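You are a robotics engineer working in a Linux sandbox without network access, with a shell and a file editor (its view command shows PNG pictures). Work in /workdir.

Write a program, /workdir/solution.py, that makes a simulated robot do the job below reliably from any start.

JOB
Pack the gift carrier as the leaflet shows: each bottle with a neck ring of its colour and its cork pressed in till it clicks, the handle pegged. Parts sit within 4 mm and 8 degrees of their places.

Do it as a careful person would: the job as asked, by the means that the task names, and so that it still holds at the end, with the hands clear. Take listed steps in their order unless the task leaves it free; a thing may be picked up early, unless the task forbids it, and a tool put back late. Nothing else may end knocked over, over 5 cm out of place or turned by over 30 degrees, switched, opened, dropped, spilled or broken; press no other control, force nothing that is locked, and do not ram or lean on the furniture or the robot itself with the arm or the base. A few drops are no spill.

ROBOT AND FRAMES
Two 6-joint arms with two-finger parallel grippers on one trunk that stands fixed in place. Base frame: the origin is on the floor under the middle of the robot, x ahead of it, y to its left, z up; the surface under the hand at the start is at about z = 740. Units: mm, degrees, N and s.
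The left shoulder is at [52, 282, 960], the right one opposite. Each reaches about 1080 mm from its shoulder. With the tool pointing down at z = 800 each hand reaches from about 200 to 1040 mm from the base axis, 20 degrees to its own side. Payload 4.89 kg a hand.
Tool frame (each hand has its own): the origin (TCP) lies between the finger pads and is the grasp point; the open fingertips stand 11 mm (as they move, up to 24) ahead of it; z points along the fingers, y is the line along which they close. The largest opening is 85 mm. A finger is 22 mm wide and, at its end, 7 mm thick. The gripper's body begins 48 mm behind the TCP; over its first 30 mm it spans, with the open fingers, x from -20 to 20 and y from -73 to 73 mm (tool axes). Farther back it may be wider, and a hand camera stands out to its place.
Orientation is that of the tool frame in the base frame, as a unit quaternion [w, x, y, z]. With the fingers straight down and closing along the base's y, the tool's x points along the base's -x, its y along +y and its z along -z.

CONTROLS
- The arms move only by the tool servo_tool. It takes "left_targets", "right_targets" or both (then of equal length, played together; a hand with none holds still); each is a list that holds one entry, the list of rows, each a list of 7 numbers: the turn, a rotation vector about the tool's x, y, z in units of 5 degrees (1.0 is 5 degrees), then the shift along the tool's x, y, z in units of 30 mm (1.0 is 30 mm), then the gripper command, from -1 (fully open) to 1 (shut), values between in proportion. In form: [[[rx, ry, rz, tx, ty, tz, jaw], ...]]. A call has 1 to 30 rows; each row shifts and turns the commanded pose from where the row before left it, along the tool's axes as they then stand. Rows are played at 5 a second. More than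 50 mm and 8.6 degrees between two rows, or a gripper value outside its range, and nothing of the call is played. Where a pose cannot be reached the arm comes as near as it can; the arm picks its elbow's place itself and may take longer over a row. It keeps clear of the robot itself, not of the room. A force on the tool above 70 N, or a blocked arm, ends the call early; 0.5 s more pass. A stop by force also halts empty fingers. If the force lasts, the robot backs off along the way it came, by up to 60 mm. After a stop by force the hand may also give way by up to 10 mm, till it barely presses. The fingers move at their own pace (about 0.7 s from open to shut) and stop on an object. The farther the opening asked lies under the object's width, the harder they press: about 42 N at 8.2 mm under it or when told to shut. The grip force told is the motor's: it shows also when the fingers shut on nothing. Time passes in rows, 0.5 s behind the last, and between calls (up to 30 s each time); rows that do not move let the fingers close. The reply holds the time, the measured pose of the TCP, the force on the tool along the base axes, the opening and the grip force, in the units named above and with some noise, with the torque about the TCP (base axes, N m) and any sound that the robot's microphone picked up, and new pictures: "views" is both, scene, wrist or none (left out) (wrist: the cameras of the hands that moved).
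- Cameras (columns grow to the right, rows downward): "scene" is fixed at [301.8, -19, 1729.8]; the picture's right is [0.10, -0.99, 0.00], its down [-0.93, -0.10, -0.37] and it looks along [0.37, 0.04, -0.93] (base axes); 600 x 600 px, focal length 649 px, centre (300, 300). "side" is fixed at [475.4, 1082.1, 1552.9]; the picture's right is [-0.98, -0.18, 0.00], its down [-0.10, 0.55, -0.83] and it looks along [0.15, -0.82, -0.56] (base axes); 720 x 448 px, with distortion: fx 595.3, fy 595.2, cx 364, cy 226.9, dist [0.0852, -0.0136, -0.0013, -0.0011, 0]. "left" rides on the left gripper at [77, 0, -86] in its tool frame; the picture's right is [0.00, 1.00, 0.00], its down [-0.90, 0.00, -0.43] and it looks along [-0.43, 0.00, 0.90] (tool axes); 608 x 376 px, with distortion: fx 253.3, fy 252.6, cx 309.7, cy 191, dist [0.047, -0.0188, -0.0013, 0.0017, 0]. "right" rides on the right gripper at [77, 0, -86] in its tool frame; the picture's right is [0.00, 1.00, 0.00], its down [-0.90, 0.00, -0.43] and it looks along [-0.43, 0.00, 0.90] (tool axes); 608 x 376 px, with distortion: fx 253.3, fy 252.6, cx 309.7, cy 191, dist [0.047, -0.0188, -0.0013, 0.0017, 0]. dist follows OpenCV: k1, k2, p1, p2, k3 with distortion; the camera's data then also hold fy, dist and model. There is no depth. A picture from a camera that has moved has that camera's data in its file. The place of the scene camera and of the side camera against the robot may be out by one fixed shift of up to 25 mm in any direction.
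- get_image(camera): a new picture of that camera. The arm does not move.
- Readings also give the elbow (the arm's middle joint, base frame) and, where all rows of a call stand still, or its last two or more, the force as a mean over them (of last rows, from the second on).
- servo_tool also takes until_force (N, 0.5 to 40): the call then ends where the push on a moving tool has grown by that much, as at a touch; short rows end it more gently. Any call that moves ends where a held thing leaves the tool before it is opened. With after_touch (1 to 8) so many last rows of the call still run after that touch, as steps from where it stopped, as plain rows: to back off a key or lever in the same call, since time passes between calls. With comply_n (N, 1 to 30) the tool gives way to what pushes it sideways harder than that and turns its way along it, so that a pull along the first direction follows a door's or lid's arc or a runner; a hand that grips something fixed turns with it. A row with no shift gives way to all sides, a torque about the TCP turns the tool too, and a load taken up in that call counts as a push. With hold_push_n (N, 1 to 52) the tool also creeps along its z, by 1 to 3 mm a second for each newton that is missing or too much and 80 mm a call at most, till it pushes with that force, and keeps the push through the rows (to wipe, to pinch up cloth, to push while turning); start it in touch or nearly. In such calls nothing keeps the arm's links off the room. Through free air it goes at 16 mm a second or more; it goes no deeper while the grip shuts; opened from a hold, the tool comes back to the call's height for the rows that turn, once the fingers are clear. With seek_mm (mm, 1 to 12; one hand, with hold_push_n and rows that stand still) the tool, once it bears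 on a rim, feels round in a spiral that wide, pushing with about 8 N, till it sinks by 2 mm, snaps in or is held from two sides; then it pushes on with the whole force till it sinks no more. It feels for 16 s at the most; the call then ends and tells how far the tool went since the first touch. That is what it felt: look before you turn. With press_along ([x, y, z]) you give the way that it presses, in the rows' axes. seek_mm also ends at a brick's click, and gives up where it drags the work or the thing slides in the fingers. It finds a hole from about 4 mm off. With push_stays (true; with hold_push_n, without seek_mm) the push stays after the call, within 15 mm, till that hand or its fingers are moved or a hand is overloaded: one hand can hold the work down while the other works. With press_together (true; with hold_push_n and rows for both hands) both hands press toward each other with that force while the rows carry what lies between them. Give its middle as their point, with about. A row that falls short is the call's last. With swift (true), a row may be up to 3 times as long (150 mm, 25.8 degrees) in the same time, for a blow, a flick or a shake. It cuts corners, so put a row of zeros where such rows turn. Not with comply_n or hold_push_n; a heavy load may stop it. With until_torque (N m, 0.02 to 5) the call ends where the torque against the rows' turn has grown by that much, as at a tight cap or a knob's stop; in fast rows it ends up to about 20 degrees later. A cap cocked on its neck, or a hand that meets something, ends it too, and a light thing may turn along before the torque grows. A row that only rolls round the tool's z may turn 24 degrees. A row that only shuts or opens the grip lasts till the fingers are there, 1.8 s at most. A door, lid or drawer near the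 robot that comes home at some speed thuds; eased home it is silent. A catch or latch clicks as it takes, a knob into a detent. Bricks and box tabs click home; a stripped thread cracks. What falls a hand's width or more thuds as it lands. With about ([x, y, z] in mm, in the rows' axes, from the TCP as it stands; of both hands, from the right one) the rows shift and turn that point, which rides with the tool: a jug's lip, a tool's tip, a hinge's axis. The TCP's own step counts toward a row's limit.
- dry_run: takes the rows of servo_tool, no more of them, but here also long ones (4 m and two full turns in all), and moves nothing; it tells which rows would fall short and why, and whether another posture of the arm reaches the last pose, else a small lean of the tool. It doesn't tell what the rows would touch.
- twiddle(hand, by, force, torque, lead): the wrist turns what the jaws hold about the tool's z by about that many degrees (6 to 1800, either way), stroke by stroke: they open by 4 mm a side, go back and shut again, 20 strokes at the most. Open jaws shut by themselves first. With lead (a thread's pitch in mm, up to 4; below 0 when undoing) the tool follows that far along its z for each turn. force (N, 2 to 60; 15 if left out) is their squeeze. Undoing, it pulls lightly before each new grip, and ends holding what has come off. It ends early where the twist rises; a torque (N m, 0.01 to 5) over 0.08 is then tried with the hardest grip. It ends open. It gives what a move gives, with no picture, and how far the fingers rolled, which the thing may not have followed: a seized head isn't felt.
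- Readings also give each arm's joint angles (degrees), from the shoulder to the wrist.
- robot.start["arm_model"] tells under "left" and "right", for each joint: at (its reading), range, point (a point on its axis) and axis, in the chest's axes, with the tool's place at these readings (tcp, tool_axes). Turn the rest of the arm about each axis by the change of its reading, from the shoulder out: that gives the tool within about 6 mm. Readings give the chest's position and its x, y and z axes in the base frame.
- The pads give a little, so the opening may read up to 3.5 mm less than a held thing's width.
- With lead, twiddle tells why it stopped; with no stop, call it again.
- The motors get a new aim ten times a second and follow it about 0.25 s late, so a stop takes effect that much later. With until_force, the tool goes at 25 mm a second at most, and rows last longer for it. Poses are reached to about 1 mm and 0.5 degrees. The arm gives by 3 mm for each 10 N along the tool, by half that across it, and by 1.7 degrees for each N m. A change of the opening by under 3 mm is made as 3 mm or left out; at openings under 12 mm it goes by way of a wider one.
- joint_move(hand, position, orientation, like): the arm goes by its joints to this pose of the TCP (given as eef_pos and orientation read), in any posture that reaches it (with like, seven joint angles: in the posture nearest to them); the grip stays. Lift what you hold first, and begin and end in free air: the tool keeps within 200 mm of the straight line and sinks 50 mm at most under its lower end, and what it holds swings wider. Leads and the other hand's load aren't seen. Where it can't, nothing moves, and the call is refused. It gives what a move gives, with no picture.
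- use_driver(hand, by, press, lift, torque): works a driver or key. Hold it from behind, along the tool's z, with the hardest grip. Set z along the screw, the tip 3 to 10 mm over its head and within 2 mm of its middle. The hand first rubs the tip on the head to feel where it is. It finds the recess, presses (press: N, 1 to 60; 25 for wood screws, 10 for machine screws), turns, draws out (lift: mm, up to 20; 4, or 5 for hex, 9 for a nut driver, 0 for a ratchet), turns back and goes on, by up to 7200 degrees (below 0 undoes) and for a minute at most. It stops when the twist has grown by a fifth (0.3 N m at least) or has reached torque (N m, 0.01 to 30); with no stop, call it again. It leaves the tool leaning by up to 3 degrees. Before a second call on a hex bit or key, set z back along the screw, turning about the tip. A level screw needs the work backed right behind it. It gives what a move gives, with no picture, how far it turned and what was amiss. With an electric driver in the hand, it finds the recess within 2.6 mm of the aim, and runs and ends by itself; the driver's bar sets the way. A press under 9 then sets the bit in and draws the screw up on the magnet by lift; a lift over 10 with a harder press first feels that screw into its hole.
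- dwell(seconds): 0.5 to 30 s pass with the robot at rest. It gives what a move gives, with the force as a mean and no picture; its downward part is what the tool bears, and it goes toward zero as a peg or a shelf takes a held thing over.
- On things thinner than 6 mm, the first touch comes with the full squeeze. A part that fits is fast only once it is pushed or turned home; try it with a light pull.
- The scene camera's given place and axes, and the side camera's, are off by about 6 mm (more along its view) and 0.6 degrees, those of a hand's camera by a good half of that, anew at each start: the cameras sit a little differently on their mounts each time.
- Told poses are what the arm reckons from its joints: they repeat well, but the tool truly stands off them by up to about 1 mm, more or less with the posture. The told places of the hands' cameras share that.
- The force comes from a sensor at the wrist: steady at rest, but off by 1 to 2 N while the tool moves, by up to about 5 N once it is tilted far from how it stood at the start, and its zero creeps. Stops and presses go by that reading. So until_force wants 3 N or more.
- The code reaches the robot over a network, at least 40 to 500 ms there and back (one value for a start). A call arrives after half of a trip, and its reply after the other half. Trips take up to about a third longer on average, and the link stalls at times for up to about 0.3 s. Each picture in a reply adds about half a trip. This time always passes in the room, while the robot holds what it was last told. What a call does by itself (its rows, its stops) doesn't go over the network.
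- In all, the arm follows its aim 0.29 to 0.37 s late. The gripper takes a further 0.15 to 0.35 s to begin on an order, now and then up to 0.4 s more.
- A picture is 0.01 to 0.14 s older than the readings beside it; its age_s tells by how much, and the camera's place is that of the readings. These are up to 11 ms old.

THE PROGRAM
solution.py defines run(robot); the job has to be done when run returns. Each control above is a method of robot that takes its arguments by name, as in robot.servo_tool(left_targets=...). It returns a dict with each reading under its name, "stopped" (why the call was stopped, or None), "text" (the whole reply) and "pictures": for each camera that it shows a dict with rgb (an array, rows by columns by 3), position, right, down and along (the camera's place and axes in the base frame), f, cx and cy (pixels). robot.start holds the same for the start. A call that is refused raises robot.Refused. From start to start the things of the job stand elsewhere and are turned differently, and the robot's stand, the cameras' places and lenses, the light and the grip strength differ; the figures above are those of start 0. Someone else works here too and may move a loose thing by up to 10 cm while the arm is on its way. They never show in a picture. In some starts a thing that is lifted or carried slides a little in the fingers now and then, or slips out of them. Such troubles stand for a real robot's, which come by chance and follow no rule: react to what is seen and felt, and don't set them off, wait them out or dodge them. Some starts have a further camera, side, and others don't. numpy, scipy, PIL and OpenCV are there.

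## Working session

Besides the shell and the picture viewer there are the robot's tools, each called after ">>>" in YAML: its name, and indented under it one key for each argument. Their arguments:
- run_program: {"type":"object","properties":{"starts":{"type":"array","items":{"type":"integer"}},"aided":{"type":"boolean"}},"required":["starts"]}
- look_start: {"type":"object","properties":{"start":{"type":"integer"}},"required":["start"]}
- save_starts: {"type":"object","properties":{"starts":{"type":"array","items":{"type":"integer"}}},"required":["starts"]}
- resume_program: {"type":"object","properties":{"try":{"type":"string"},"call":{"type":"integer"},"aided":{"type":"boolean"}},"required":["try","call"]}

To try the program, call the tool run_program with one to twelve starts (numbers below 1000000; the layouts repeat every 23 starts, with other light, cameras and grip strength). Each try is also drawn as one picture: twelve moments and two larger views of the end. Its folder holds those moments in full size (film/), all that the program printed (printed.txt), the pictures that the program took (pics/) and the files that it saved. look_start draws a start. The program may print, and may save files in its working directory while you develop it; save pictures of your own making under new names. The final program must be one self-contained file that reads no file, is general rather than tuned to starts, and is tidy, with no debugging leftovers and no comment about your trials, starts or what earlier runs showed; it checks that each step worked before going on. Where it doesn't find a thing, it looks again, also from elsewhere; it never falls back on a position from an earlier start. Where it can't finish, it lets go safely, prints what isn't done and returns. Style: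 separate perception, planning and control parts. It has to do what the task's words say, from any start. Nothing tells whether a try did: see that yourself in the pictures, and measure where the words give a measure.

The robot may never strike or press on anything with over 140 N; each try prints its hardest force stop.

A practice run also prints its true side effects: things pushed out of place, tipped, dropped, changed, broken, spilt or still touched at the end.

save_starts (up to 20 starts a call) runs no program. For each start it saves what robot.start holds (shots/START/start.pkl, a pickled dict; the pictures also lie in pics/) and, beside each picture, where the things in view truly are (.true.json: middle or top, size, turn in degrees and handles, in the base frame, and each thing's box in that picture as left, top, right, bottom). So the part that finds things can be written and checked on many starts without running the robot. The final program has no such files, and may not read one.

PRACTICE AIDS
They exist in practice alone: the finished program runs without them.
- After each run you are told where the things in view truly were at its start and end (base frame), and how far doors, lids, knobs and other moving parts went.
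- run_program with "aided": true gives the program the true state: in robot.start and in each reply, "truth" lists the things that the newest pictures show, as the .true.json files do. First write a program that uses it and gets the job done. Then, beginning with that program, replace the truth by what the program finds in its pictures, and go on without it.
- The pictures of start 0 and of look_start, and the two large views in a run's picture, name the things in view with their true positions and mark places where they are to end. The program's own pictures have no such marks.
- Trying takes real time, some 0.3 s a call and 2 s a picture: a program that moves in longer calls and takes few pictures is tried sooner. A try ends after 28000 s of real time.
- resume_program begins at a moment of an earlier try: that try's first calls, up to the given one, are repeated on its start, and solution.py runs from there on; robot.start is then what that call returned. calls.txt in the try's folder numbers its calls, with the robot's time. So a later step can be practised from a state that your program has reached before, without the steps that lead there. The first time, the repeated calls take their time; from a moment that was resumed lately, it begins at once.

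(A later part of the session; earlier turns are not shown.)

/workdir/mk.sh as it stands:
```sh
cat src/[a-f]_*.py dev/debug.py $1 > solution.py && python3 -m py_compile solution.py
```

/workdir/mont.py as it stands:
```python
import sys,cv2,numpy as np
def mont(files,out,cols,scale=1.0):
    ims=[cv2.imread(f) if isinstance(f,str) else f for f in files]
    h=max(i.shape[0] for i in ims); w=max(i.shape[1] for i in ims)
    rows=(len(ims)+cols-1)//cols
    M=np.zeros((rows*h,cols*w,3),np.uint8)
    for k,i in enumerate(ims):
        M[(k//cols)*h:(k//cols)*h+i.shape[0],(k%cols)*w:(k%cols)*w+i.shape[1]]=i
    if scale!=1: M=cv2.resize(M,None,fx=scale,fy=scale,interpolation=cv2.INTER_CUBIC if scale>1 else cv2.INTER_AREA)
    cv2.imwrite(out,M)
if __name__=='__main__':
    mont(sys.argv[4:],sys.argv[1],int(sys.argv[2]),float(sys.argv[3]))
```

```bash
cd /workdir && cat src/e_*.py src/f_*.py
```

```text
# ======================================================================================
# Control
# ======================================================================================

FULL_OPENING = 85.0


class Setback(Exception):
    """A step did not go as planned; the job goes on from what is known now."""


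class Hand:
    """One arm with its gripper and camera. The servo's rows are steps, so the commanded pose is kept here."""

    def __init__(self, robot, name):
        self.robot, self.name, self.arm, self.camera, self.heard = robot, name, ARMS[name], None, ""
        self.read(robot.start)
        self.aim, self.opening = self.pose, min(self.width, FULL_OPENING)

    def read(self, reply):
        w, x, y, z = reply[f"{self.name}_orientation"]
        rotation = Rotation.from_quat([x, y, z, w])
        self.picture = (reply.get("pictures") or {}).get(self.name)
        if self.picture:
            axes = np.array([self.picture[axis] for axis in ("right", "down", "along")], float).T
            rotation = Rotation.from_matrix(axes @ CAMERA_MOUNT[:3, :3].T)
        self.pose = pose(reply[f"{self.name}_eef_pos"], rotation.as_matrix())
        self.width = reply[f"{self.name}_gripper_width"]
        self.force = np.array(reply.get(f"{self.name}_mean force", reply[f"{self.name}_ft_force"]), float)
        self.stopped = reply["stopped"]
        self.heard += str(reply.get("heard", ""))

    def play(self, frames, views="none", **options):
        """Sends the hand through these poses, a row for each. Returns whether something stopped it."""
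        for first in range(0, len(frames), 30):
            path, jaw = [self.aim, *frames[first:first + 30]], float(1 - 2 * self.opening / FULL_OPENING)
            steps = [inverse(a) @ b for a, b in zip(path[:-1], path[1:])]
            rows = [[*(rotation_vector(step) / 5).tolist(), *(step[:3, 3] / 30).tolist(), jaw] for step in steps]
            try:
                self.read(self.robot.servo_tool(**{f"{self.name}_targets": [rows]}, views=views, **options))
            except self.robot.Refused as refusal:
                raise Setback(f"a move of the {self.name} hand was refused: {refusal}") from refusal
            self.aim = self.halted_on(path) if self.stopped else path[-1]
            distance, angle = separation(self.aim, self.pose)
            if "hold_push_n" in options or distance > 4 or angle > 2:
                self.aim = self.pose
            if self.stopped:
                return True
        return False

    def halted_on(self, path):
        """The commanded pose after a stop: on the line of the row that was stopped, as far as the tool got."""
        row = re.search(r"row (\d+)", self.stopped)
        if not row or not 0 < int(row[1]) < len(path):
            return self.pose
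        a, b = path[int(row[1]) - 1], path[int(row[1])]
        line = b[:3, 3] - a[:3, 3]
        return between(a, b, (self.pose[:3, 3] - a[:3, 3]) @ line / max(line @ line, 0.25))

    def follow(self, frames, step, eased=False, **options):
        """Moves along these poses by rows of at most this length; the tool leans where it couldn't reach otherwise."""
        frames = np.array([self.aim, *self.arm.within_reach(np.array(frames))])
        turns = Rotation.from_matrix(frames[:, :3, :3])
        gaps = np.maximum(np.linalg.norm(np.diff(frames[:, :3, 3], axis=0), axis=1) / step,
                          np.degrees((turns[:-1].inv() * turns[1:]).magnitude()) / min(step, 7.5))
        marks = np.concatenate([[0], np.cumsum(gaps + 1e-6)])
        shares = np.linspace(0, 1, int(marks[-1] * (1.6 if eased else 1)) + 2)[1:]
        samples = marks[-1] * ((1 - np.cos(np.pi * shares)) / 2 if eased else shares)
        positions = np.stack([np.interp(samples, marks, frames[:, axis, 3]) for axis in range(3)], axis=1)
        return self.play([pose(*both) for both in zip(positions, Slerp(marks, turns)(samples).as_matrix())], **options)

    def settle(self):
        """In free air, takes the difference between commanded and reached pose beyond the servo's play as drift."""
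        offset = self.pose[:3, 3] - self.aim[:3, 3]
        twist = Rotation.from_matrix(self.pose[:3, :3] @ self.aim[:3, :3].T).as_rotvec(degrees=True)
        drift = nudge(np.concatenate([offset - offset.clip(-0.5, 0.5), twist - twist.clip(-0.25, 0.25)]))
        self.aim = pose(self.aim[:3, 3] + drift[:3, 3], drift[:3, :3] @ self.aim[:3, :3])

    def fly(self, frames, step=45.0):
        """A move through free air."""
        if self.follow(frames, step, eased=True):
            raise Setback(f"the {self.name} hand was stopped on its way: {self.stopped}")
        self.settle()

    def feel(self, frame, force=4.0, step=4.0):
        """Moves straight to the pose unless it touches something first. Returns whether it did."""
        return self.follow([frame], step, until_force=force)

    def resting_force(self):
        self.play([self.aim] * 3)
        return self.force

    def push(self, frame, free):
        """Like feel, also for what gives way so easily that only the force at rest, against the free one, tells of it."""
        way = unit(frame[:3, 3] - self.aim[:3, 3])
        return self.feel(frame, step=3) or (free - self.resting_force()) @ way > 1.8

    def press_down(self, depth):
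        """Presses straight down, harder and harder, till something snaps in. Returns whether that was heard."""
        self.heard, end = "", raised(self.aim, -depth)
        for force in (20, 40):
            if not self.feel(end, force, step=2) or "snap" in self.heard:
                return "snap" in self.heard
        self.play([self.aim] * 10, hold_push_n=52, press_along=(-self.aim[2, :3]).tolist())
        return "snap" in self.heard

    def set_opening(self, width):
        self.opening = float(np.clip(width, 0, FULL_OPENING))
        self.play([self.aim])

    def look(self):
        self.play([self.aim], views="wrist")
        self.camera = self.camera or Camera(self.picture)
        return View(self.camera, self.picture["rgb"], self.pose, self.width)


# ======================================================================================
# The job
# ======================================================================================

SURVEY = [(480, 380, 15), (720, 400, 20), (850, 270, 0), (780, 230, -80), (780, 70, -15), (620, 60, 70), (520, 70, -10)]
SURVEY_HEIGHT = 1040.0
CENTRING_TOLERANCE = 0.9


def probes(kind):
    """Changes of a part's pose with which to try its seat, the likeliest first."""
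    if kind.is_round:
        offsets = np.vstack([np.zeros(3), circle(2.0, count=6), circle(3.8, count=10), circle(5.6, count=14)])
    else:
        offsets = sorted(itertools.product(np.arange(-2.4, 2.5, 0.8), (-1.0, 0.0, 1.0), [0.0]),
                         key=lambda offset: np.hypot(offset[0], 1.7 * offset[1]))
    return [pose(offset) for offset in offsets]


def bar_probes(is_entering):
    """The same for the bar: it is shifted before the first slot, and swung about that once it is in."""
    steps = [(0, 0), (0, 1), (0, -1), (1, 0), (-1, 0), (0, 2), (0, -2)]
    return [shift(0, 2 * y, 2 * z) if is_entering else turn("y", 1.3 * z) @ turn("z", 1.3 * y) for y, z in steps]


class Job:
    def __init__(self, robot):
        self.hands = {name: Hand(robot, name) for name in ARMS}
        self.scene = Scene()
        self.chance = np.random.default_rng(0)

    # ---- Getting about ----

    def held_by(self, hand):
        return next((thing for thing in self.scene.things if thing.holder is hand), None)

    def bulk(self, hand):
        """Points over the hand and what it holds, and the terrain that they have to stay clear of."""
        load, points = self.held_by(hand), hand_points(round(hand.width))
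        if load:
            points = np.vstack([points, apply(load.seat, thing_points(load.kind))])
        return points, Terrain(self.scene.without(load))

    def move(self, hand, goal):
        if max(separation(hand.aim, hand.arm.within_reach(goal))) < 2:
            return
        route = plan_route(hand.arm, hand.aim, goal, *self.bulk(hand))
        if route is None:
            raise Setback(f"there is no route for the {hand.name} hand")
        for frames in route:
            hand.fly(frames)

    def go(self, hand, goal):
        """Moves one hand, once the other is out of its way."""
        for other in self.hands.values():
            if other is not hand:
                self.move(other, other.arm.parking)
        self.move(hand, goal)

    # ---- Looking ----

    def viewpoints(self, scatter=0.0):
        """Hands and poses from which, all together, the whole table shows."""
        spots = np.array(SURVEY) + scatter * self.chance.uniform(-1, 1, (len(SURVEY), 3)) * (60, 60, 50)
        return [(hand, shift(x, y * hand.arm.side, SURVEY_HEIGHT) @ turn("z", yaw * hand.arm.side) @ DOWN)
                for hand in self.hands.values() for x, y, yaw in spots]

    def views_from(self, viewpoints):
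        """A view from each of the viewpoints that can be reached."""
        for hand, frame in viewpoints:
            load, (points, terrain) = self.held_by(hand), self.bulk(hand)
            frame = raised(frame, terrain.rise(frame, points, TRAVEL_HEIGHT))
            if plan_route(hand.arm, hand.aim, frame, points, terrain) is not None:
                self.go(hand, frame)
                if not load and hand.opening < FULL_OPENING:
                    hand.set_opening(FULL_OPENING)
                view = hand.look()
                if load:
                    view.blind |= grown(view.silhouette([load]), 6)
                yield view

    def survey(self):
        for hand in self.hands.values():
            hand.fly([raised(hand.aim, max(0.0, SURVEY_HEIGHT + 20 - hand.aim[2, 3])), hand.arm.parking])
        views = list(self.views_from(self.viewpoints()))
        self.scene.first_survey(views)
        if self.scene.rack.is_found:
            self.scene.tell_dividers_apart(views)

    def find_missing(self):
        """Looks for what is missing, first near where it was last, then all over and from elsewhere."""
        for scatter in (0.0, 1.0):
            spots = [thing.last_pose[:3, 3] for thing in self.scene.missing if thing.last_pose is not None]
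            viewpoints, views = self.viewpoints(scatter), []
            if spots:
                viewpoints.sort(key=lambda viewpoint: np.linalg.norm(viewpoint[1][:3, 3] - spots[0]))
            for view in self.views_from(viewpoints):
                views.append(view)
                self.scene.review(view)
                if len(views) % 3 == 0 or len(views) == len(viewpoints):
                    self.scene.search(views)
                    if not self.scene.missing:
                        return

    def watch(self, thing, view):
        """Fits a thing anew in a view; it is a setback if the thing is gone or has moved far."""
        root, before = thing, thing.pose
        while root.holder is not None:
            root = root.holder
        if not self.scene.refit(thing, view):
            self.scene.forget(root)
            raise Setback(f"the {root} is not where it was")
        distance, angle = separation(before, thing.pose)
        if distance > 8 or angle > 10:
            raise Setback(f"the {root} has moved")

    # ---- Taking a part ----

    def grasp(self, thing, leg):
        """Comes down on a part, looking twice on the way, and shuts the fingers on it."""
        hand, width, missing = self.hands[leg.hand], leg.width, self.scene.missing
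        self.go(hand, raised(thing.pose @ leg.take, leg.lift))
        hand.set_opening(width + APPROACH_GAP)
        view = hand.look()
        self.watch(thing, view)
        self.scene.review(view)
        if self.scene.missing != missing:
            raise Setback(f"the {self.scene.missing[0]} is not where it was")
        hand.fly([raised(thing.pose @ leg.take, height) for height in (leg.lift, LOOK_HEIGHT)])
        self.watch(thing, hand.look())
        tool = thing.pose @ leg.take
        hand.fly([raised(tool, LOOK_HEIGHT - 5)])
        if hand.feel(tool):
            if hand.pose[2, 3] > tool[2, 3] + 3:
                raise Setback(f"the fingers met something on the way to the {thing}")
            hand.fly([raised(hand.aim, 1)])
        hand.set_opening(0)
        if abs(hand.width - width) > max(2.0, 0.15 * width):
            hand.set_opening(width + APPROACH_GAP)
            hand.fly([raised(hand.aim, LOOK_HEIGHT)], 15)
            if thing.holder is None:
                self.scene.forget(thing)
            raise Setback(f"the fingers missed the {thing}")
        thing.holder, thing.seat, thing.width = hand, between_pads(thing, hand.pose, leg.take), width

    def take(self, thing, leg):
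        self.grasp(thing, leg)
        thing.holder.fly([raised(thing.holder.aim, 20)], 8)

    def check_grip(self, thing):
        if thing.holder.width < 0.6 * thing.width:
            self.scene.forget(thing)
            raise Setback(f"the {thing} has slipped out of the fingers")

    # ---- Leaving a part ----

    def sight(self, thing, station):
        """Looks how the part sits in the hand and where its place is. Returns the tool's poses for the way there."""
        view = thing.holder.look()
        self.check_grip(thing)
        if self.scene.fit_in_hand(thing, view):
            raise Setback(f"the {thing} has slid in the fingers")
        if station.holder:
            self.watch(station.holder, view)
        return station.present_way() @ inverse(thing.seat)

    def leave(self, thing, leg):
        """Carries a held part to the leg's end, and lets go of it there."""
        hand, station = thing.holder, leg.end
        thing.seat = thing.seat @ leg.take @ inverse(leg.leave)
        self.go(hand, raised(station.present_way()[0] @ inverse(thing.seat), leg.hover))
        tools = self.sight(thing, station)
        hand.fly([raised(tools[0], leg.hover), raised(tools[0], min(leg.hover, station.headroom))])
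        is_level = not is_above(station.way[-2], station.pose)
        for stage in range(1 if is_level else len(tools) - 1):
            if hand.feel(tools[stage], step=5 if stage == 0 else 3):
                raise Setback(f"the {thing} met something on the way to its place")
            tools = self.sight(thing, station)
            hand.fly([tools[stage]], 2)
        hand.heard = ""
        (self.thread if is_level else self.lower)(thing, station)
        self.release(thing, station)

    def lower(self, thing, station):
        """Lowers a part into its seat; where it lands on an edge, it is lifted and tried a little aside."""
        hand, (above, seat) = thing.holder, station.present_way()[-2:]
        tolerance = 0.0 if station.drop else min(12.0, 0.4 * (above[2, 3] - seat[2, 3]))
        for attempt, probe in enumerate(probes(thing.kind)):
            tool = seat @ probe @ inverse(thing.seat)
            if attempt:
                hand.fly([raised(hand.aim, 2.5), raised(tool, hand.aim[2, 3] + 2.5 - tool[2, 3])], 3)
            has_landed = hand.feel(raised(tool, 0 if station.drop else -3), step=1.5)
            self.check_grip(thing)
            if not has_landed or thing.pose[2, 3] - seat[2, 3] < tolerance:
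                return
        raise Setback(f"the {thing} does not go into its place")

    def thread(self, bar, station):
        """Pushes the bar through the one slot and into the other; after a setback it is drawn out again."""
        hand = bar.holder
        free, trail = hand.resting_force(), [hand.aim]
        try:
            for stage in range(1, len(station.way)):
                self.push_on(bar, station, stage, free)
                trail.append(hand.aim)
        except Setback:
            if bar.holder is hand:
                hand.follow(trail[::-1], 4)
            raise

    def push_on(self, bar, station, stage, free):
        """One stage of that. The probe that got through, and any sideways force, tell how the bar truly sits."""
        hand = bar.holder
        for probe in bar_probes(stage == 1):
            way = station.present_way()
            start, end = way[stage - 1:stage + 1] @ probe @ inverse(bar.seat)
            hand.fly([start], 2)
            if not hand.push(end, free):
                pressure = (hand.force - free) @ way[stage][:3, :3] * (0, 1, 1)
                ease = 0.4 * (pressure - pressure.clip(-0.4, 0.4))
                bar.seat = inverse(moved(end, way[stage][:3, :3] @ ease.clip(-1, 1))) @ way[stage]
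                return
            self.check_grip(bar)
            hand.fly([start], 3)
            self.watch(station.holder, hand.look())
        raise Setback(f"the {bar} does not go through its slots")

    def release(self, thing, station):
        hand, seat = thing.holder, raised(station.present_way()[-1], -station.drop)
        offset = thing.pose[:3, 3] - seat[:3, 3]
        hand.set_opening(thing.width + RELEASE_GAP)
        thing.put(moved(seat, offset.clip(-1.5, 1.5) * (1, 1, 0)), station.holder)
        thing.is_home = is_packed(thing) and (thing.kind not in (CORK, BAR) or "snap" in hand.heard)
        hand.fly([raised(hand.aim, LOOK_HEIGHT)], 15)
        self.watch(thing, hand.look())

    # ---- Bringing a part home ----

    def press_in(self, cork):
        """Presses a cork, which stands in its bottle, with the shut fingertips till it clicks."""
        plan = plan_pressing(cork, self.scene)
        if plan is None:
            raise Setback(f"the {cork} cannot be reached to press it")
        hand, tips = self.hands[plan[0]], plan[1]
        hand.set_opening(0)
        self.go(hand, raised(cork.pose @ tips, LOOK_HEIGHT))
        self.watch(cork, hand.look())
        tool = cork.pose @ tips
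        hand.fly([raised(tool, LOOK_HEIGHT), raised(tool, 10)], 10)
        cork.is_home = hand.press_down(10 + 22)
        hand.fly([raised(tool, LOOK_HEIGHT)], 10)
        if not cork.is_home:
            raise Setback(f"the {cork} has not clicked")

    def centre(self, bar):
        """Slides the bar along its slots till there is room for a peg at both ends."""
        leg, carrier = plan_centring(bar, self.scene), self.scene.carrier
        if leg is None:
            raise Setback(f"the {bar} cannot be reached to centre it")
        self.grasp(bar, leg)
        hand, place = bar.holder, carrier.pose
        try:
            for _ in range(3):
                view = hand.look()
                self.scene.fit_in_hand(bar, view)
                self.watch(carrier, view)
                place = carrier.pose
                excess = apply(inverse(place), bar.middle)[0]
                if abs(excess) < 0.6 or hand.feel(moved(hand.aim, -excess * place[:3, 0]), 6, step=2):
                    break
        finally:
            excess = apply(inverse(place), bar.middle)[0]
            hand.set_opening(bar.width + RELEASE_GAP)
            bar.holder, bar.seat = carrier, shift(excess) @ leg.end.seats[-1]
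        hand.fly([raised(hand.aim, LOOK_HEIGHT)], 15)
        self.watch(bar, hand.look())
        bar.is_home = abs(bar.seat[0, 3]) < CENTRING_TOLERANCE

    # ---- The steps of the leaflet ----

    def advance(self, waiting):
        """Takes one of the waiting parts one leg farther, or home."""
        for thing in waiting:
            if isinstance(thing.holder, Hand):
                self.check_grip(thing)
        if self.scene.missing:
            self.find_missing()
        if not self.scene.carrier.is_found:
            raise Setback("the carrier cannot be found")
        for thing in waiting:
            if isinstance(thing.holder, Hand):
                leg = plan_leaving(thing, self.scene)
                if leg is None:
                    raise Setback(f"there is no place for the {thing}")
                return self.leave(thing, leg)
            if is_packed(thing):
                return self.press_in(thing) if thing.kind is CORK else self.centre(thing)
        for thing in waiting:
            legs = thing.is_found and plan_packing(thing, self.scene)
            if legs:
                self.take(thing, legs[0])
                return self.leave(thing, legs[0])
        raise Setback(f"the {waiting[0]} cannot be {'reached' if waiting[0].is_found else 'found'}")

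    def pack(self, kind):
        """Packs all the parts of a kind. Returns whether that worked."""
        for _ in range(6 + 4 * len(self.scene.of(kind))):
            waiting = [thing for thing in self.scene.of(kind) if not thing.is_home]
            if not waiting:
                return True
            try:
                self.advance(waiting)
            except Setback as setback:
                print(f"Setback: {setback}.")
        return False


def run(robot):
    job = Job(robot)
    job.survey()
    for kind in PACKING_ORDER:
        if not job.pack(kind):
            break
    for hand in job.hands.values():
        job.move(hand, hand.arm.parking)
```

```bash
cd /workdir && cat dev/debug.py && ls dev runs && cat ed.py sh.py
```

```text
# ---- debug wrapper (not part of the solution) ----
import pickle,sys,traceback,time as _time,builtins
np.set_printoptions(precision=1,suppress=True,linewidth=200)
LOG=[]; JOB=[]; NCALL=[0]; LINES=[]; SHORT=[]; LAST=[None]; MAXSET=6
def say(*a): LINES.append(' '.join(str(x) for x in a))
def print(*a,**k):
    say('>>>',*a); SHORT.append(f'[{NCALL[0]-2}] '+' '.join(str(x) for x in a))
    if len(SHORT)>MAXSET: raise RuntimeError('too many setbacks')
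def six(T): return np.concatenate([T[:3,3],rotation_vector(T)])
def snap():
    if not JOB: return None
    sc=JOB[0].scene
    return [(None if t.seat is None else t.seat.copy(), None if t.holder is None else t.holder.name if isinstance(t.holder,Hand) else sc.inventory.index(t.holder)) for t in sc.inventory]
def _wrap(cls,name,after=None,before=None):
    if not hasattr(cls,name): return
    f=getattr(cls,name)
    def g(self,*a,**k):
        c=before(self,*a,**k) if before else None
        r=f(self,*a,**k)
        if after: after(self,r,c,*a,**k)
        return r
    setattr(cls,name,g)
_wrap(Job,'__init__',lambda s,r,c,*a:JOB.append(s))
def _read(s,r,c,reply):
    NCALL[0]+=1; s.torque=np.array(reply[s.name+'_ft_torque']); s.reply=LAST[0]=reply
    extra=[l for l in reply['text'].split('\n') if not l.startswith(('left','right','time_s','chest','stopped in row'))]
    st=reply['stopped']
    if NCALL[0]>2 and ((st and 'as was asked' not in st) or any(w in reply['text'].lower() for w in ('sound','click','thud','heard'))): say('      !',NCALL[0]-2,st and st[:150],'|',' '.join(extra)[:300],[k for k in reply if not k.startswith(('left','right','chest'))] if 'KEYS' in globals() else '')
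_wrap(Hand,'read',_read)
def _look(s,v,c):
    v.index=len(LOG); v.truth=s.reply.get('truth')
    LOG.append(dict(hand=s.name,pic=s.picture,tool=v.tool,width=s.width,mount=s.camera.mount.copy(),state=snap(),call=NCALL[0]-2,truth=v.truth,poses={n:h.pose for n,h in JOB[0].hands.items()}))
_wrap(Hand,'look',_look)
def _err(t,v):
    if not v.truth or not t.is_found: return ''
    key={'handle bar':'bar','slot-up divider':'divider','slot-down divider':'divider'}.get(t.kind.name,t.kind.name)
    U=[u for u in v.truth if key in u['name'] and (key!='bottle' or 'carrier' not in u['name'])]
    if not U: return ''
    u=min(U,key=lambda u:np.linalg.norm(u['centre']-t.middle)); d=t.middle-u['centre']
    return '' if np.linalg.norm(d)>40 else f'ERR{d} tilt {u["tilt"]}/{np.degrees(np.arccos(min(1,abs(t.pose[2,2])))):.1f}'
_wrap(Hand,'feel',lambda s,r,c,T,*a,**k:say('    feel',NCALL[0]-2,'HIT' if r else 'free',s.pose[:3,3]-T[:3,3],'F',s.force,'M',(s.torque*1000).round().astype(int)))
_wrap(Hand,'set_opening',lambda s,r,c,*a,**k:say('    open',round(s.opening),s.width,'grip',s.reply[s.name+'_finger_force'],'F',s.force) if s.opening==0 else None)
def _delta(t,c): 
    P=t.pose; return np.concatenate([t.middle-apply(c,t.kind.shape.middle),rotation_vector(P@inverse(c))])
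FITS=[]; _fit=fit
def fit(group,views,others,sigmas,axes=None):
    r=_fit(group,views,others,sigmas,axes); FITS.append((r,group[0].seat.copy())); return r
FOUND=[]
_wrap(Scene,'best_pose',lambda s,r,c,*a:FOUND.append(r))
def _refit(s,r,c,t,v):
    q=('e%.2f c%.2f'%(FOUND[-1].edges,FOUND[-1].colour) if len(FOUND)>c[2] else 'unseen') if t.holder is None else ('e%.2f'%FITS[-1][0] if len(FITS)>c[1] and np.allclose(FITS[-1][1],t.seat) else 'unseen')
    say(f'    v{v.index} {t.kind.name} {"ok" if r else "GONE"}',_delta(t,c[0]),q,_err(t,v))
_wrap(Scene,'refit',_refit,lambda s,t,*a,**k:(t.pose.copy(),len(FITS),len(FOUND)))
def _inhand(s,r,c,t,v):
    if len(FITS)==c[1]: return say(f'    v{v.index} hand unseen')
    say(f'    v{v.index} hand','SLID' if r else '',six(t.seat@inverse(c[0])),'e%.2f alt %.2f'%(FITS[-2][0],FITS[-1][0]),six(FITS[-1][1]@inverse(c[0]))[[0,2,4]],'w',t.holder.width,'F',t.holder.force,_err(t,v))
_wrap(Scene,'fit_in_hand',_inhand,lambda s,t,*a,**k:(t.seat.copy(),len(FITS)))
_wrap(Scene,'search',lambda s,r,c,views,*a:say('  search',len(views),[(str(t),np.round(t.middle).tolist(),round(t.pose[2,2],1)) if t.is_found else str(t) for t in c] if len(c)<4 else s.missing and [str(t) for t in s.missing]),lambda s,*a:s.missing)
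_wrap(Hand,'push',lambda s,r,c,*a:say('    push','BLOCKED' if r else 'ok','F',s.force,'M',(s.torque*1000).round().astype(int)))
_wrap(Hand,'press_down',lambda s,r,c,*a:say('    press',r,s.heard,'F',s.force))
_wrap(Job,'press_in',None,lambda s,t:say(f'PRESS call {NCALL[0]-2}'))
_wrap(Job,'centre',lambda s,r,c,t:say('  centred',six(t.seat)),lambda s,t:say(f'CENTRE call {NCALL[0]-2}'))
def _tl(T): return '%+.0f/%.0f'%(np.degrees(np.arcsin(T[2,0])),heading(-T[:3,0]))
_wrap(Job,'take',None,lambda s,t,l:say(f'TAKE {t} {t.pose[:3,3]} call {NCALL[0]-2} t{LAST[0]["time_s"]:.0f} {l.hand} c{l.cost:.1f} {_tl(t.pose@l.take)}>{_tl(l.end.pose@l.leave)} tip',apply(l.leave,[0,0,finger_tip(l.width)])))
_wrap(Job,'leave',None,lambda s,t,l:say(f'  LEAVE {l.end.pose[:3,3]} on {l.end.holder} call {NCALL[0]-2}'))
_wrap(Job,'release',None,lambda s,t,st:say('  reached',six(inverse(st.present_way()[-1])@t.pose),'F',t.holder.force))
_run=run
def run(robot):
    try: _run(robot)
    except Exception as e: say(traceback.format_exc()); SHORT.append(repr(e)[:200])
    open('log.txt','w').write('\n'.join(LINES)+'\n')
    builtins.print(' '.join(SHORT)[:500], '| packed', sum(is_packed(t) for t in JOB[0].scene.inventory),'home',sum(t.is_home for t in JOB[0].scene.inventory))
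    pickle.dump((LOG,snap()),open('log.pkl','wb'))
dev:
base.py
debug.py
e1.py
e2.py
e3.py
e4.py
e5.py
e6.py
e7.py
first.py
survey.py

runs:
003_start0
004_start0
005_start0
006_start0
007_start0
007_start2
007_start3
007_start4
007_start5
007_start7
008_start5
009_start1
009_start13
009_start14
009_start15
009_start17
009_start18
009_start19
009_start20
010_start10
010_start11
010_start12
010_start16
010_start21
010_start22
010_start6
010_start8
010_start9
011_start1
011_start20
012_start1
012_start20
013_start1
013_start15
013_start18
013_start20
014_start1
014_start15
014_start18
014_start20
015_start20
def edit(p,*pairs):
    s=open(p).read()
    for a,b in zip(pairs[::2],pairs[1::2]):
        assert s.count(a)==1,(p,a[:70],s.count(a))
        s=s.replace(a,b)
    open(p,'w').write(s)
def span(p,a,b,new):
    s=open(p).read(); i=s.index(a); j=s.index(b,i) if b else len(s); open(p,'w').write(s[:i]+new+s[j:])
A,B,C,D,E,F=['/workdir/src/'+n+'.py' for n in ('a_geometry','b_parts','c_perception','d_planning','e_control','f_job')]
from lib import *
import argparse
a=argparse.ArgumentParser(); a.add_argument('run'); a.add_argument('idx',type=int,nargs='+'); a.add_argument('-k',type=float,default=2); a.add_argument('-c',type=int,default=3)
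a.add_argument('-b',default='154,20,454,320'); a.add_argument('-n',action='store_true'); a.add_argument('-p',action='store_true'); a=a.parse_args()
r=a.run if '_' in a.run and 'start' in a.run else '%03d_start%d'%tuple(map(int,a.run.split('_')))
show(r,a.idx,a.k,a.c,box=[int(x) for x in a.b.split(',')] if a.b!='all' else None,dots=not a.n,after=not a.p)
```

```bash
cd /workdir && sh mk.sh && cat lib.py
```

```text
import glob,pickle,sys,time,os
for _f in sorted(glob.glob('/workdir/src/[a-f]_*.py')): exec(compile(open(_f).read(),_f,'exec'))
from mont import mont
np.set_printoptions(precision=2,suppress=True,linewidth=200)
def mkviews(V):
    cams={}; out=[]
    for v in V:
        h=v['hand']; p=v['pic']
        if h not in cams: cams[h]=Camera(p)
        R=Rotation.from_matrix(np.array([p['right'],p['down'],p['along']],float).T@CAMERA_MOUNT[:3,:3].T).as_matrix()
        w=View(cams[h],p['rgb'],pose(v['st'][h+'_eef_pos'],R),v['st'][h+'_gripper_width']); w.hand=h; w.tag=v['tag']; out.append(w)
    return out,cams
def draw(view,things,k=2,crop=None,gamma=1.0):
    im=cv2.resize((255*(view.image[...,::-1].clip(0,255)/255)**gamma).astype(np.uint8),None,fx=k,fy=k,interpolation=cv2.INTER_CUBIC)
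    for t in things:
        for u in view.project(view.edges(t,things)[0]): 
            cv2.circle(im,tuple(np.round((u+.5)*k-.5).astype(int)),0 if k<3 else 1,(0,255,0),-1)
    if crop is not None:
        u=view.project(np.array(crop[0],float)); im=cv2.getRectSubPix(im,(int(crop[1]*k),int(crop[1]*k)),tuple(map(float,(u+.5)*k)))
    return im
class FakeHand:
    def __init__(s,name,p): s.name,s.pose=name,p
def restore(state,poses):
    sc=Scene(); H={n:FakeHand(n,p) for n,p in poses.items()}
    for t,(seat,h) in zip(sc.inventory,state): t.seat=seat; t.holder=None if h is None else H[h] if isinstance(h,str) else sc.inventory[h]
    sc.table=box((380,1250),(-650,750),(0,2000)); return sc
class Run:
    def __init__(s,name):
        s.log,s.end=pickle.load(open(f'runs/{name}/log.pkl','rb')); s.cams={}
        for e in s.log: s.cams.setdefault(e['hand'],Camera(e['pic']))
        for e in s.log: s.cams[e['hand']].mount=e['mount']
    def view(s,i):
        e=s.log[i]; v=View(s.cams[e['hand']],e['pic']['rgb'],e['tool'],e['width']); v.index=i; return v
    def scene(s,i,after=False):
        "state when picture i was taken, or (after) when the next was"
        e=s.log[i]; return restore((s.log[i+1]['state'] if i+1<len(s.log) else s.end) if after else e['state'],e['poses'])
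def show(name,idx,k=1.5,cols=2,out='v/a.png',box=None,after=True,dots=True):
    r=Run(name); o=[]
    for i in idx:
        im=draw(r.view(i),r.scene(i,after).things if dots else [],k,gamma=.8)
        if box: im=im[int(box[1]*k):int(box[3]*k),int(box[0]*k):int(box[2]*k)].copy()
        cv2.putText(im,str(i),(5,20),0,.7,(0,255,255),2); o.append(im)
    mont(o,out,cols)
```

>>> run_program:
  starts: [1,13,15,17,18]
  aided: true

```text
start 1: the program ran to its end; ended at 1361 s after 544 calls; force stops 0; side effects: none; picture: runs/016_start1/film.png
truly, at the start (base frame, mm): 
truly, at the end (base frame, mm): bottle carrier middle [784.0, 66.0, 828.0], turned -91.0 degrees; slotted divider middle [784.0, 66.0, 774.0], turned 89.0 degrees; slotted divider middle [784.0, 66.0, 774.0], turned 179.0 degrees; small sloe gin bottle middle [810.0, 92.0, 808.0], turned -110.0 degrees; neck ring middle [810.0, 92.0, 844.0], turned -121.0 degrees; small sloe gin bottle middle [758.0, 43.0, 808.0], turned 110.0 degrees; neck ring middle [758.0, 43.0, 844.0], turned -52.0 degrees; small elderflower bottle middle [809.0, 40.0, 808.0], turned -45.0 degrees; neck ring middle [810.0, 40.0, 844.0], turned -139.0 degrees; small elderflower bottle middle [759.0, 92.0, 808.0], turned 50.0 degrees; neck ring middle [760.0, 91.0, 844.0], turned 156.0 degrees; handle bar middle [784.0, 66.0, 898.0], turned -91.0 degrees; brass peg middle [786.0, 132.0, 903.0], turned 20.0 degrees; brass peg middle [783.0, 0.0, 903.0], turned 37.0 degrees; cork stopper middle [758.0, 43.0, 868.0], turned 58.0 degrees; cork stopper middle [809.0, 40.0, 868.0], turned -169.0 degrees
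[106] Setback: the red bottle is not where it was. [117] Setback: the red bottle is not where it was. [128] Setback: the red bottle is not where it was. [139] Setback: the red bottle is not where it was. [222] Setback: the red ring is not where it was. | packed 17 home 17

start 13: the program ran to its end; ended at 1206 s after 495 calls; force stops 0; side effects: none; picture: runs/016_start13/film.png
truly, at the start (base frame, mm): 
truly, at the end (base frame, mm): bottle carrier middle [937.0, 172.0, 828.0], turned -9.0 degrees; slotted divider middle [937.0, 172.0, 774.0], turned 171.0 degrees; slotted divider middle [937.0, 173.0, 774.0], turned 81.0 degrees; small sloe gin bottle middle [959.0, 142.0, 808.0], turned -142.0 degrees; neck ring middle [960.0, 142.0, 844.0], turned 65.0 degrees; small sloe gin bottle middle [915.0, 201.0, 808.0], turned 25.0 degrees; neck ring middle [915.0, 201.0, 844.0], turned -140.0 degrees; small elderflower bottle middle [967.0, 193.0, 808.0], turned 85.0 degrees; neck ring middle [907.0, 152.0, 844.0], turned -143.0 degrees; small elderflower bottle middle [907.0, 153.0, 808.0], turned -176.0 degrees; neck ring middle [967.0, 193.0, 844.0], turned 5.0 degrees; handle bar middle [937.0, 173.0, 898.0], turned -9.0 degrees; brass peg middle [1002.0, 163.0, 903.0], turned -178.0 degrees; brass peg middle [872.0, 183.0, 903.0], turned 128.0 degrees; cork stopper middle [915.0, 201.0, 868.0], turned 175.0 degrees; cork stopper middle [967.0, 193.0, 868.0], turned 79.0 degrees
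 | packed 17 home 17

start 15: the program ran to its end; ended at 700 s after 401 calls; force stops 0; side effects: carrier divider2 is still touched; picture: runs/016_start15/film.png
truly, at the start (base frame, mm): 
truly, at the end (base frame, mm): bottle carrier middle [828.0, 108.0, 828.0], turned -81.0 degrees; slotted divider middle [828.0, 108.0, 774.0], turned -81.0 degrees; slotted divider middle [822.0, 108.0, 804.0], turned -171.0 degrees; small sloe gin bottle middle [801.0, 325.0, 800.0], turned -15.0 degrees; neck ring middle [610.0, -229.0, 746.0], turned 154.0 degrees; small sloe gin bottle middle [901.0, 278.0, 800.0], turned -169.0 degrees; neck ring middle [675.0, -31.0, 746.0], turned -160.0 degrees; small elderflower bottle middle [506.0, 134.0, 800.0], turned -102.0 degrees; neck ring middle [667.0, -131.0, 746.0], turned 174.0 degrees; small elderflower bottle middle [781.0, 216.0, 800.0], turned 6.0 degrees; neck ring middle [710.0, 30.0, 746.0], turned 113.0 degrees; handle bar middle [893.0, -171.0, 746.0], turned 93.0 degrees; brass peg middle [599.0, 15.0, 754.0], turned -178.0 degrees; brass peg middle [756.0, 5.0, 754.0], turned 76.0 degrees; cork stopper middle [944.0, 70.0, 753.0], turned 83.0 degrees; cork stopper middle [592.0, -173.0, 753.0], turned 150.0 degrees
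[113] Setback: the slot-down divider does not go into its place. [161] Setback: the slot-down divider does not go into its place. [209] Setback: the slot-down divider does not go into its place. [257] Setback: the slot-down divider does not go into its place. [305] Setback: the slot-down divider does not go into its place. [353] Setback: the slot-down divider does not go into its place. [401] Setback: the slot-down divider does not go into its place. RuntimeError('too many setbacks') | packed 1 home 1

start 17: the program ran to its end; ended at 1081 s after 503 calls; force stops 0; side effects: none; picture: runs/016_start17/film.png
truly, at the start (base frame, mm): 
truly, at the end (base frame, mm): bottle carrier middle [724.0, 163.0, 828.0], turned -84.0 degrees; slotted divider middle [724.0, 163.0, 774.0], turned 96.0 degrees; slotted divider middle [724.0, 163.0, 774.0], turned 6.0 degrees; small sloe gin bottle middle [748.0, 189.0, 808.0], turned 23.0 degrees; neck ring middle [701.0, 135.0, 844.0], turned -81.0 degrees; small sloe gin bottle middle [701.0, 135.0, 808.0], turned -161.0 degrees; neck ring middle [748.0, 189.0, 844.0], turned -161.0 degrees; small elderflower bottle middle [697.0, 185.0, 808.0], turned -6.0 degrees; neck ring middle [697.0, 185.0, 844.0], turned 97.0 degrees; small elderflower bottle middle [751.0, 140.0, 808.0], turned 136.0 degrees; neck ring middle [751.0, 140.0, 844.0], turned -75.0 degrees; handle bar middle [724.0, 163.0, 898.0], turned -84.0 degrees; brass peg middle [731.0, 98.0, 903.0], turned 106.0 degrees; brass peg middle [717.0, 229.0, 903.0], turned 54.0 degrees; cork stopper middle [748.0, 189.0, 868.0], turned 73.0 degrees; cork stopper middle [751.0, 140.0, 868.0], turned -34.0 degrees
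 | packed 17 home 17

start 18: the program ran to its end; ended at 208 s after 76 calls; force stops 0; side effects: carrier divider1 is still touched; picture: runs/016_start18/film.png
truly, at the start (base frame, mm): 
truly, at the end (base frame, mm): bottle carrier middle [823.0, 229.0, 828.0], turned -92.0 degrees; slotted divider middle [827.0, 231.0, 933.0], turned 70.0 degrees; slotted divider middle [682.0, 316.0, 772.0], turned -91.0 degrees; small sloe gin bottle middle [1002.0, 479.0, 800.0], turned -12.0 degrees; neck ring middle [715.0, -52.0, 746.0], turned 132.0 degrees; small sloe gin bottle middle [561.0, 260.0, 800.0], turned -171.0 degrees; neck ring middle [873.0, 392.0, 746.0], turned 130.0 degrees; small elderflower bottle middle [927.0, 285.0, 800.0], turned 54.0 degrees; neck ring middle [1008.0, -127.0, 746.0], turned -165.0 degrees; small elderflower bottle middle [924.0, 203.0, 800.0], turned -7.0 degrees; neck ring middle [731.0, 181.0, 746.0], turned -68.0 degrees; handle bar middle [936.0, -8.0, 746.0], turned -94.0 degrees; brass peg middle [596.0, -94.0, 754.0], turned 10.0 degrees; brass peg middle [716.0, 123.0, 754.0], turned -1.0 degrees; cork stopper middle [637.0, -112.0, 753.0], turned -83.0 degrees; cork stopper middle [668.0, 13.0, 753.0], turned 5.0 degrees
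[46] Setback: the slot-up divider met something on the way to its place. [52] Setback: the slot-up divider met something on the way to its place. [56] Setback: the slot-up divider met something on the way to its place. [62] Setback: the slot-up divider met something on the way to its place. [68] Setback: the slot-up divider met something on the way to its place. [72] Setback: the slot-up divider met something on the way to its place. [76] Setback: the slot-up divider met something on the way to  | packed 0 home 0
```

```bash
cd /workdir && head -c 5000 runs/016_start15/log.txt; echo ------; head -c 4000 runs/016_start18/log.txt
```

```text
  search 14 ['rack', 'red bottle', 'red bottle', 'yellow bottle', 'yellow bottle', 'handle bar', 'red ring', 'red ring', 'yellow ring', 'yellow ring', 'cork', 'cork', 'cork', 'cork', 'peg', 'peg']
  search 14 []
TAKE slot-up divider [648.8 238.8 746.1] call 31 t74 left c3.7 +0/-109>+0/-81 tip [-16.9   0.   44.5]
    v14 rack ok [-0.7  0.4 -0.  -0.  -0.   0.3] e0.66 c0.97 
    v14 slot-up divider ok [-1.   0.4 -0.  -0.  -0.1  0.3] e0.72 
    v15 rack ok [ 0.2 -1.   0.   0.  -0.   0.3] e0.58 c0.97 
    v15 slot-up divider ok [ 0.2 -0.4 -0.   0.   0.   0.5] e0.66 
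    feel 39 free [ 0.3  0.3 -0.2] F [ 0.2 -0.7  0. ] M [70 20 10]
    open 0 4.8 grip 39.1 F [ 0.2 -0.5  0.1]
  LEAVE [827.8 108.2 748.2] on carrier call 41
    v16 hand  [-0.3 -0.2 -0.   0.  -0.  -0.1] e0.71 alt 0.74 [-1.8  3.1 -0.4] w 4.8 F [-0.1 -0.2 -0.3] ERR[-0.8 -0.6 -0.4] tilt 0/0.2
    v16 carrier ok [-0.3 -0.5 -0.1  0.   0.   0.1] e0.81 c0.97 ERR[-0.6 -0.4  0.1] tilt 0/0.2
    feel 46 free [ 0.6  0.6 -0.9] F [ 0.3 -0.6 -0.3] M [50 40 10]
    v17 hand unseen
    v17 carrier ok [-0.1 -0.6  0.   0.   0.  -0.1] e0.79 c0.97 ERR[-0.7 -1.1  0.1] tilt 0/0.2
    feel 49 free [ 0.1 -0.2 -0.1] F [ 0.  -0.5 -0.3] M [70  0 30]
    v18 hand unseen
    v18 carrier ok [-0.4 -0.5  0.1  0.   0.  -0.1] e0.77 c0.98 ERR[-1.1 -1.6  0.2] tilt 0/0.2
    feel 52 HIT [0.3 0.5 2.7] F [ 0.1 -0.2  0.5] M [-20  10  10]
  reached [-0.4  0.2 -0.3 -0.2  0.   0.2] F [ 0.1 -0.2  0.5]
    v19 carrier ok [ 0.3  0.3 -0.   0.  -0.   0.3] e0.79 c0.98 ERR[-0.8 -1.3  0.2] tilt 0/0.2
    v19 slot-up divider ok [ 0.3  0.3 -0.   0.  -0.   0.3] unseen ERR[-0.6 -0.6  0.2] tilt 0/0.2
TAKE slot-down divider [690.1 224.5 746.2] call 55 t159 left c1.7 +20/-108>+20/-171 tip [-22.6   0.   35.5]
    v20 rack ok [-0.1  0.6 -0.  -0.  -0.   0. ] e0.69 c0.99 
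    v20 slot-down divider ok [-0.3  0.6 -0.  -0.  -0.   0.1] e0.64 ERR[-1.2  1.2  0.2] tilt 180/0.2
    v21 rack ok [ 0.3 -1.1 -0.  -0.  -0.   0.2] e0.56 c0.99 
    v21 slot-down divider ok [-0.4 -0.8  0.   0.   0.   0.3] e0.64 ERR[-1.6  0.4  0.2] tilt 180/0.2
    feel 63 free [ 0.6  0.1 -0.1] F [ 0.9 -0.7  1.2] M [-20 150  80]
    open 0 4.8 grip 39.2 F [ 0.8 -0.5  1.2]
  LEAVE [827.4 107.  748.2] on carrier call 65
    v22 hand  [ 0.  -0.4  0.   0.1  0.  -0.1] e0.44 alt 0.51 [-3.   3.5 -7.5] w 4.8 F [-0.1  0.1  1. ] ERR[ 3.4  0.3 13.3] tilt 173/0.4
    v22 carrier ok [ 0.6  1.  -0.1  0.  -0.   0.1] e0.84 c0.98 ERR[-0.2 -0.3  0.1] tilt 0/0.2
    feel 70 free [0.2 0.2 0.5] F [-0.1  0.   1.1] M [-10  70  40]
    v23 hand  [-0.  -0.1  0.   0.  -0.  -0. ] e0.31 alt 0.44 [-6.4  1.9 -4.5] w 4.8 F [-0.3 -0.1  1.1] ERR[ 4.2  0.2 12.6] tilt 173/0.4
    v23 carrier ok [-0.4 -0.7 -0.2  0.  -0.   0. ] e0.85 c0.86 ERR[-0.6 -0.9 -0. ] tilt 0/0.3
    feel 73 HIT [ 0.4  0.3 52.2] F [-0.2 -0.1  2.1] M [-10  30  30]
    feel 75 HIT [ 1.   0.5 52.4] F [-0.2  0.2  2.1] M [-50  40  10]
    feel 77 HIT [-0.4  0.2 52.3] F [ 0.3 -0.2  1.5] M [-10  70  10]
    feel 79 HIT [-0.   0.6 52.7] F [0.5 0.  1.3] M [-10  50   0]
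    feel 81 HIT [ 0.2  0.7 52.1] F [ 0.2 -0.1  1.6] M [10 40 40]
    feel 83 HIT [ 0.6 -0.  52.3] F [ 0.4 -0.1  1.5] M [  0  40 -10]
    feel 85 HIT [ 0.3  0.2 52.3] F [-0.1 -0.1  2. ] M [-10  20  30]
    feel 87 HIT [-0.4  0.4 52.5] F [0.3 0.  1.6] M [-20  30  10]
    feel 89 HIT [ 0.4 -0.1 52.4] F [0.3 0.2 1.3] M [-60  60 -10]
    feel 91 HIT [-0.3 -0.1 52.2] F [0.  0.  1.6] M [-40   0  10]
    feel 93 HIT [-0.  -0.  52.3] F [-0.2 -0.4  2.3] M [-20  20  40]
    feel 95 HIT [-0.1  0.4 52.6] F [-0.2  0.1  2.2] M [-50  40   0]
    feel 97 HIT [ 0.3  0.1 52.4] F [-0.2  0.   2.2] M [-20  30 -10]
    feel 99 HIT [ 0.3 -0.2 51.7] F [ 0.2 -0.3  1.9] M [-10  60  30]
    feel 101 HIT [ 0.9  0.1 51.7] F [ 0.  -0.1  1.8] M [-30  10 -10]
    feel 103 HIT [ 0.7  0.2 52.2] F [ 0.2 -0.1  2. ] M [-20  30   0]
    feel 105 HIT [-0.6 -0.1 51.5] F [0.  0.1 2. ] M [-50  40 -10]
    feel 107 HIT [ 0.4  0.4 52.4] F [ 0.4 -0.1  1.6] M [-30  40   0]
    feel 109 HIT [ 0.2 -0.1 52.6] F [ 0.4 -0.2  1.4] M [  0  10 -10]
    feel 111 HIT [-0.  -0.2 51.4] F [-0.1  0.2  2. ] M [-60  30 -20]
    feel 113 HIT [ 0.3 -0.1 51.5] F [-0.1 -0.3  2.1] M [-10  10   0]
>>> Setback: the slot-down divider does not go into its place.
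  LEAVE [827.6 107.4 748. ] on carrier call 113
    v24 hand  [-0.1  0.1  0.   0.1 -0.  -0. ] e0.44 alt 0.54 [-4.7  4.5 -8.3] w 4.8 F [-0.2 -0.1  0.6] ERR[ 6.   0.2 15.2] tilt 168/0.4
    v24 carrier ok [ 0.6  0.5  0.   0.  -0.   0.1] e0.85 c0.98 ERR[ 0.  -0.5 -0. ] tilt 0/0.3
    feel 118 free [ 0.1  0.4 -0.1] F [-0.7 -0.3  1.5] M [10 30 30]
    v25 hand  [-0.   0.1  0.   0.  -0.  -0. ] e0.29 alt 0.34 [-3.7  5.8 -5.6] w 4.8 F [-0.5 -0.3  1.6] ERR[ 5.2  0.1 15.7] tilt 168/0.4
    v25 carrier ok [-0.6 -0.6  0.   0.  -0.  -0. ] e0.86 c0.86 ERR[-0.5 -1.  -0. ] tilt 0/0.3
    feel 121 HIT [ 0.4  0.2 51.8] F [ 0.5 -0.4  2.4] M [ 0 70 40]
    feel 123 HIT [ 0.3  0.7 52. ] F [ 0.8 -0.6  1.8] M [40 90 40]
    feel 125 HIT [-0.1 -0.3 51.8] F [0.1 0.1 2.3] M [-60  60  10]
 ------
  search 14 ['rack', 'red bottle', 'red bottle', 'yellow bottle', 'yellow bottle', 'handle bar', 'red ring', 'red ring', 'yellow ring', 'yellow ring', 'cork', 'cork', 'cork', 'cork', 'peg', 'peg']
  search 14 []
TAKE slot-up divider [637.9 316.5 745.6] call 31 t80 left c3.7 +0/89>-0/87 tip [-16.9   0.   44.5]
    v14 rack ok [-0.4 -0.1  0.1  0.  -0.  -0.5] e0.63 c0.98 
    v14 slot-up divider ok [-0.5  0.2  0.1 -0.  -0.  -0.5] e0.74 
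    v15 rack ok [ 0.8 -0.2  0.1  0.  -0.   0.2] e0.58 c0.98 
    v15 slot-up divider ok [ 0.4 -0.5  0.1  0.   0.1 -0.2] e0.65 
    feel 39 free [0.7 0.2 0.5] F [ 0.3 -0.3  0.3] M [40 30 10]
    open 0 4.9 grip 33.9 F [ 0.3 -0.2  0.4]
  LEAVE [823.7 228.5 748. ] on carrier call 41
    v16 hand  [-0.1  0.   0.  -0.  -0.   0. ] e0.76 alt 0.88 [-1.7  4.8  2.8] w 4.9 F [-0.1  0.3 -0.1] ERR[-0.2  1.7  3.1] tilt 4/0.3
    v16 carrier ok [-0.1 -0.4 -0.  -0.   0.   0. ] e0.78 c0.96 ERR[-0.3  0.  -0. ] tilt 0/0.1
    feel 46 HIT [ 0.4  0.4 72.5] F [ 0.6  0.8 -0.3] M [-110   70  -10]
>>> Setback: the slot-up divider met something on the way to its place.
  LEAVE [823.6 228.1 748. ] on carrier call 46
    v17 hand  [-0.2 -0.1 -0.   0.1 -0.  -0. ] e0.56 alt 0.63 [-1.6  4.6  3.2] w 4.9 F [ 0.2 -0.4 -0.1] ERR[ 1.  -1.8  3. ] tilt 5/0.1
    v17 carrier ok [ 0.2 -0.1  0.   0.  -0.  -0.1] e0.82 c0.97 ERR[-0.1 -0.   0. ] tilt 0/0.1
    feel 52 HIT [-0.   0.2 73. ] F [-0.2  0.5  0.6] M [-70  50  10]
>>> Setback: the slot-up divider met something on the way to its place.
  LEAVE [823.8 228.  748. ] on carrier call 52
    v18 hand  [-0.4 -0.1 -0.1  0.1 -0.  -0. ] e0.54 alt 0.54 [-2.4  3.8  4.6] w 4.9 F [ 0.3  0.3 -0.3] ERR[ 1.1 -2.2  3.7] tilt 5/0.2
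    v18 carrier ok [-0.1 -0.1  0.   0.  -0.  -0.1] e0.82 c0.96 ERR[-0.2 -0.1  0. ] tilt 0/0.1
    feel 56 HIT [ 0.5  0.6 73.3] F [-0.1 -0.7  0.4] M [90 50 10]
>>> Setback: the slot-up divider met something on the way to its place.
  LEAVE [823.8 228.  748. ] on carrier call 56
    v19 hand  [-0.1  0.  -0.   0.1  0.   0. ] e0.60 alt 0.55 [-2.1  3.8  4.7] w 4.9 F [0.  0.1 0.4] ERR[0.3 2.7 3.4] tilt 6/0.1
    v19 carrier ok [-0.1  0.1  0.1 -0.   0.  -0.2] e0.82 c0.93 ERR[-0.2 -0.   0.1] tilt 0/0.1
    feel 62 HIT [ 0.2  0.6 73.5] F [-0.4  0.4  0.8] M [-80  30 -10]
>>> Setback: the slot-up divider met something on the way to its place.
  LEAVE [823.7 228.1 748.1] on carrier call 62
    v20 hand  [ 0.1  0.1  0.   0.1  0.  -0. ] e0.72 alt 0.78 [-1.8  4.1  4.7] w 4.9 F [ 0.4 -0.3 -0.2] ERR[-0.4 -2.3  3.6] tilt 6/0.4
    v20 carrier ok [ 0.2 -0.  -0.   0.   0.  -0. ] e0.79 c0.94 ERR[-0.1 -0.   0.1] tilt 0/0.1
    feel 68 HIT [ 0.1  0.6 73.4] F [ 0.7 -0.3  0.4] M [ 40  30 -20]
>>> Setback: the slot-up divider met something on the way to its place.
  LEAVE [823.9 228.1 748.1] on carrier call 68
    v21 hand  [ 0.   0.1 -0.   0.   0.   0. ] e0.80 alt 0.87 [-2.   4.3  4.7] w 4.9 F [ 0.7 -0.3 -0.5] ERR[-0.8 -2.1  3.7] tilt 6/0.5
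    v21 carrier ok [-0.   0.3  0.   0.   0.   0.2] e0.80 c0.94 ERR[-0.1  0.2  0.1] tilt 0/0.1
    feel 72 HIT [ 0.8  0.5 72.8] F [0.6 0.3 0.9] M [-40  40   0]
>>> Setback: the slot-up divider met something on the way to its place.
  LEAVE [823.9 228.3 748.1] on carrier call 72
    v22 hand  [ 0.   0.1  0.  -0.   0.   0. ] e0.82 alt 0.89 [-2.   4.2  4.8] w 4.9 F [1.  0.2 0.2] ERR[-1.2 -3.   4. ] tilt 6/0.5
    v22 carrier ok [-0.3  0.2 -0.   0.   0.   0.2] e0.80 c0.94 ERR[-0.4  0.4  0.1] tilt 0/0.1
    feel 76 HIT [ 1.1  0.4 72.4] F [ 0.2 -0.2 -0.1] M [ 30   0 -20]
>>> Setback: the slot-up divider met something on the way to its place.
Traceback (most recent call last):
  File "solution.py", line 1937, in pack
    self.advance(waiting)
    ~~~~~~~~~~~~^^^^^^^^^
  File "solution.py", line 1920, in advance
    return self.leave(thing, leg)
           ~~~~~~~~~~^^^^^^^^^^^^
  File "solution.py", line 1970, in g
    r=f(self,*a,**k)
  File "solution.py", line 1802, in leave
    raise Setback(f"the {thing} met something on the way to its place")
<run_path>.Setback: th
```

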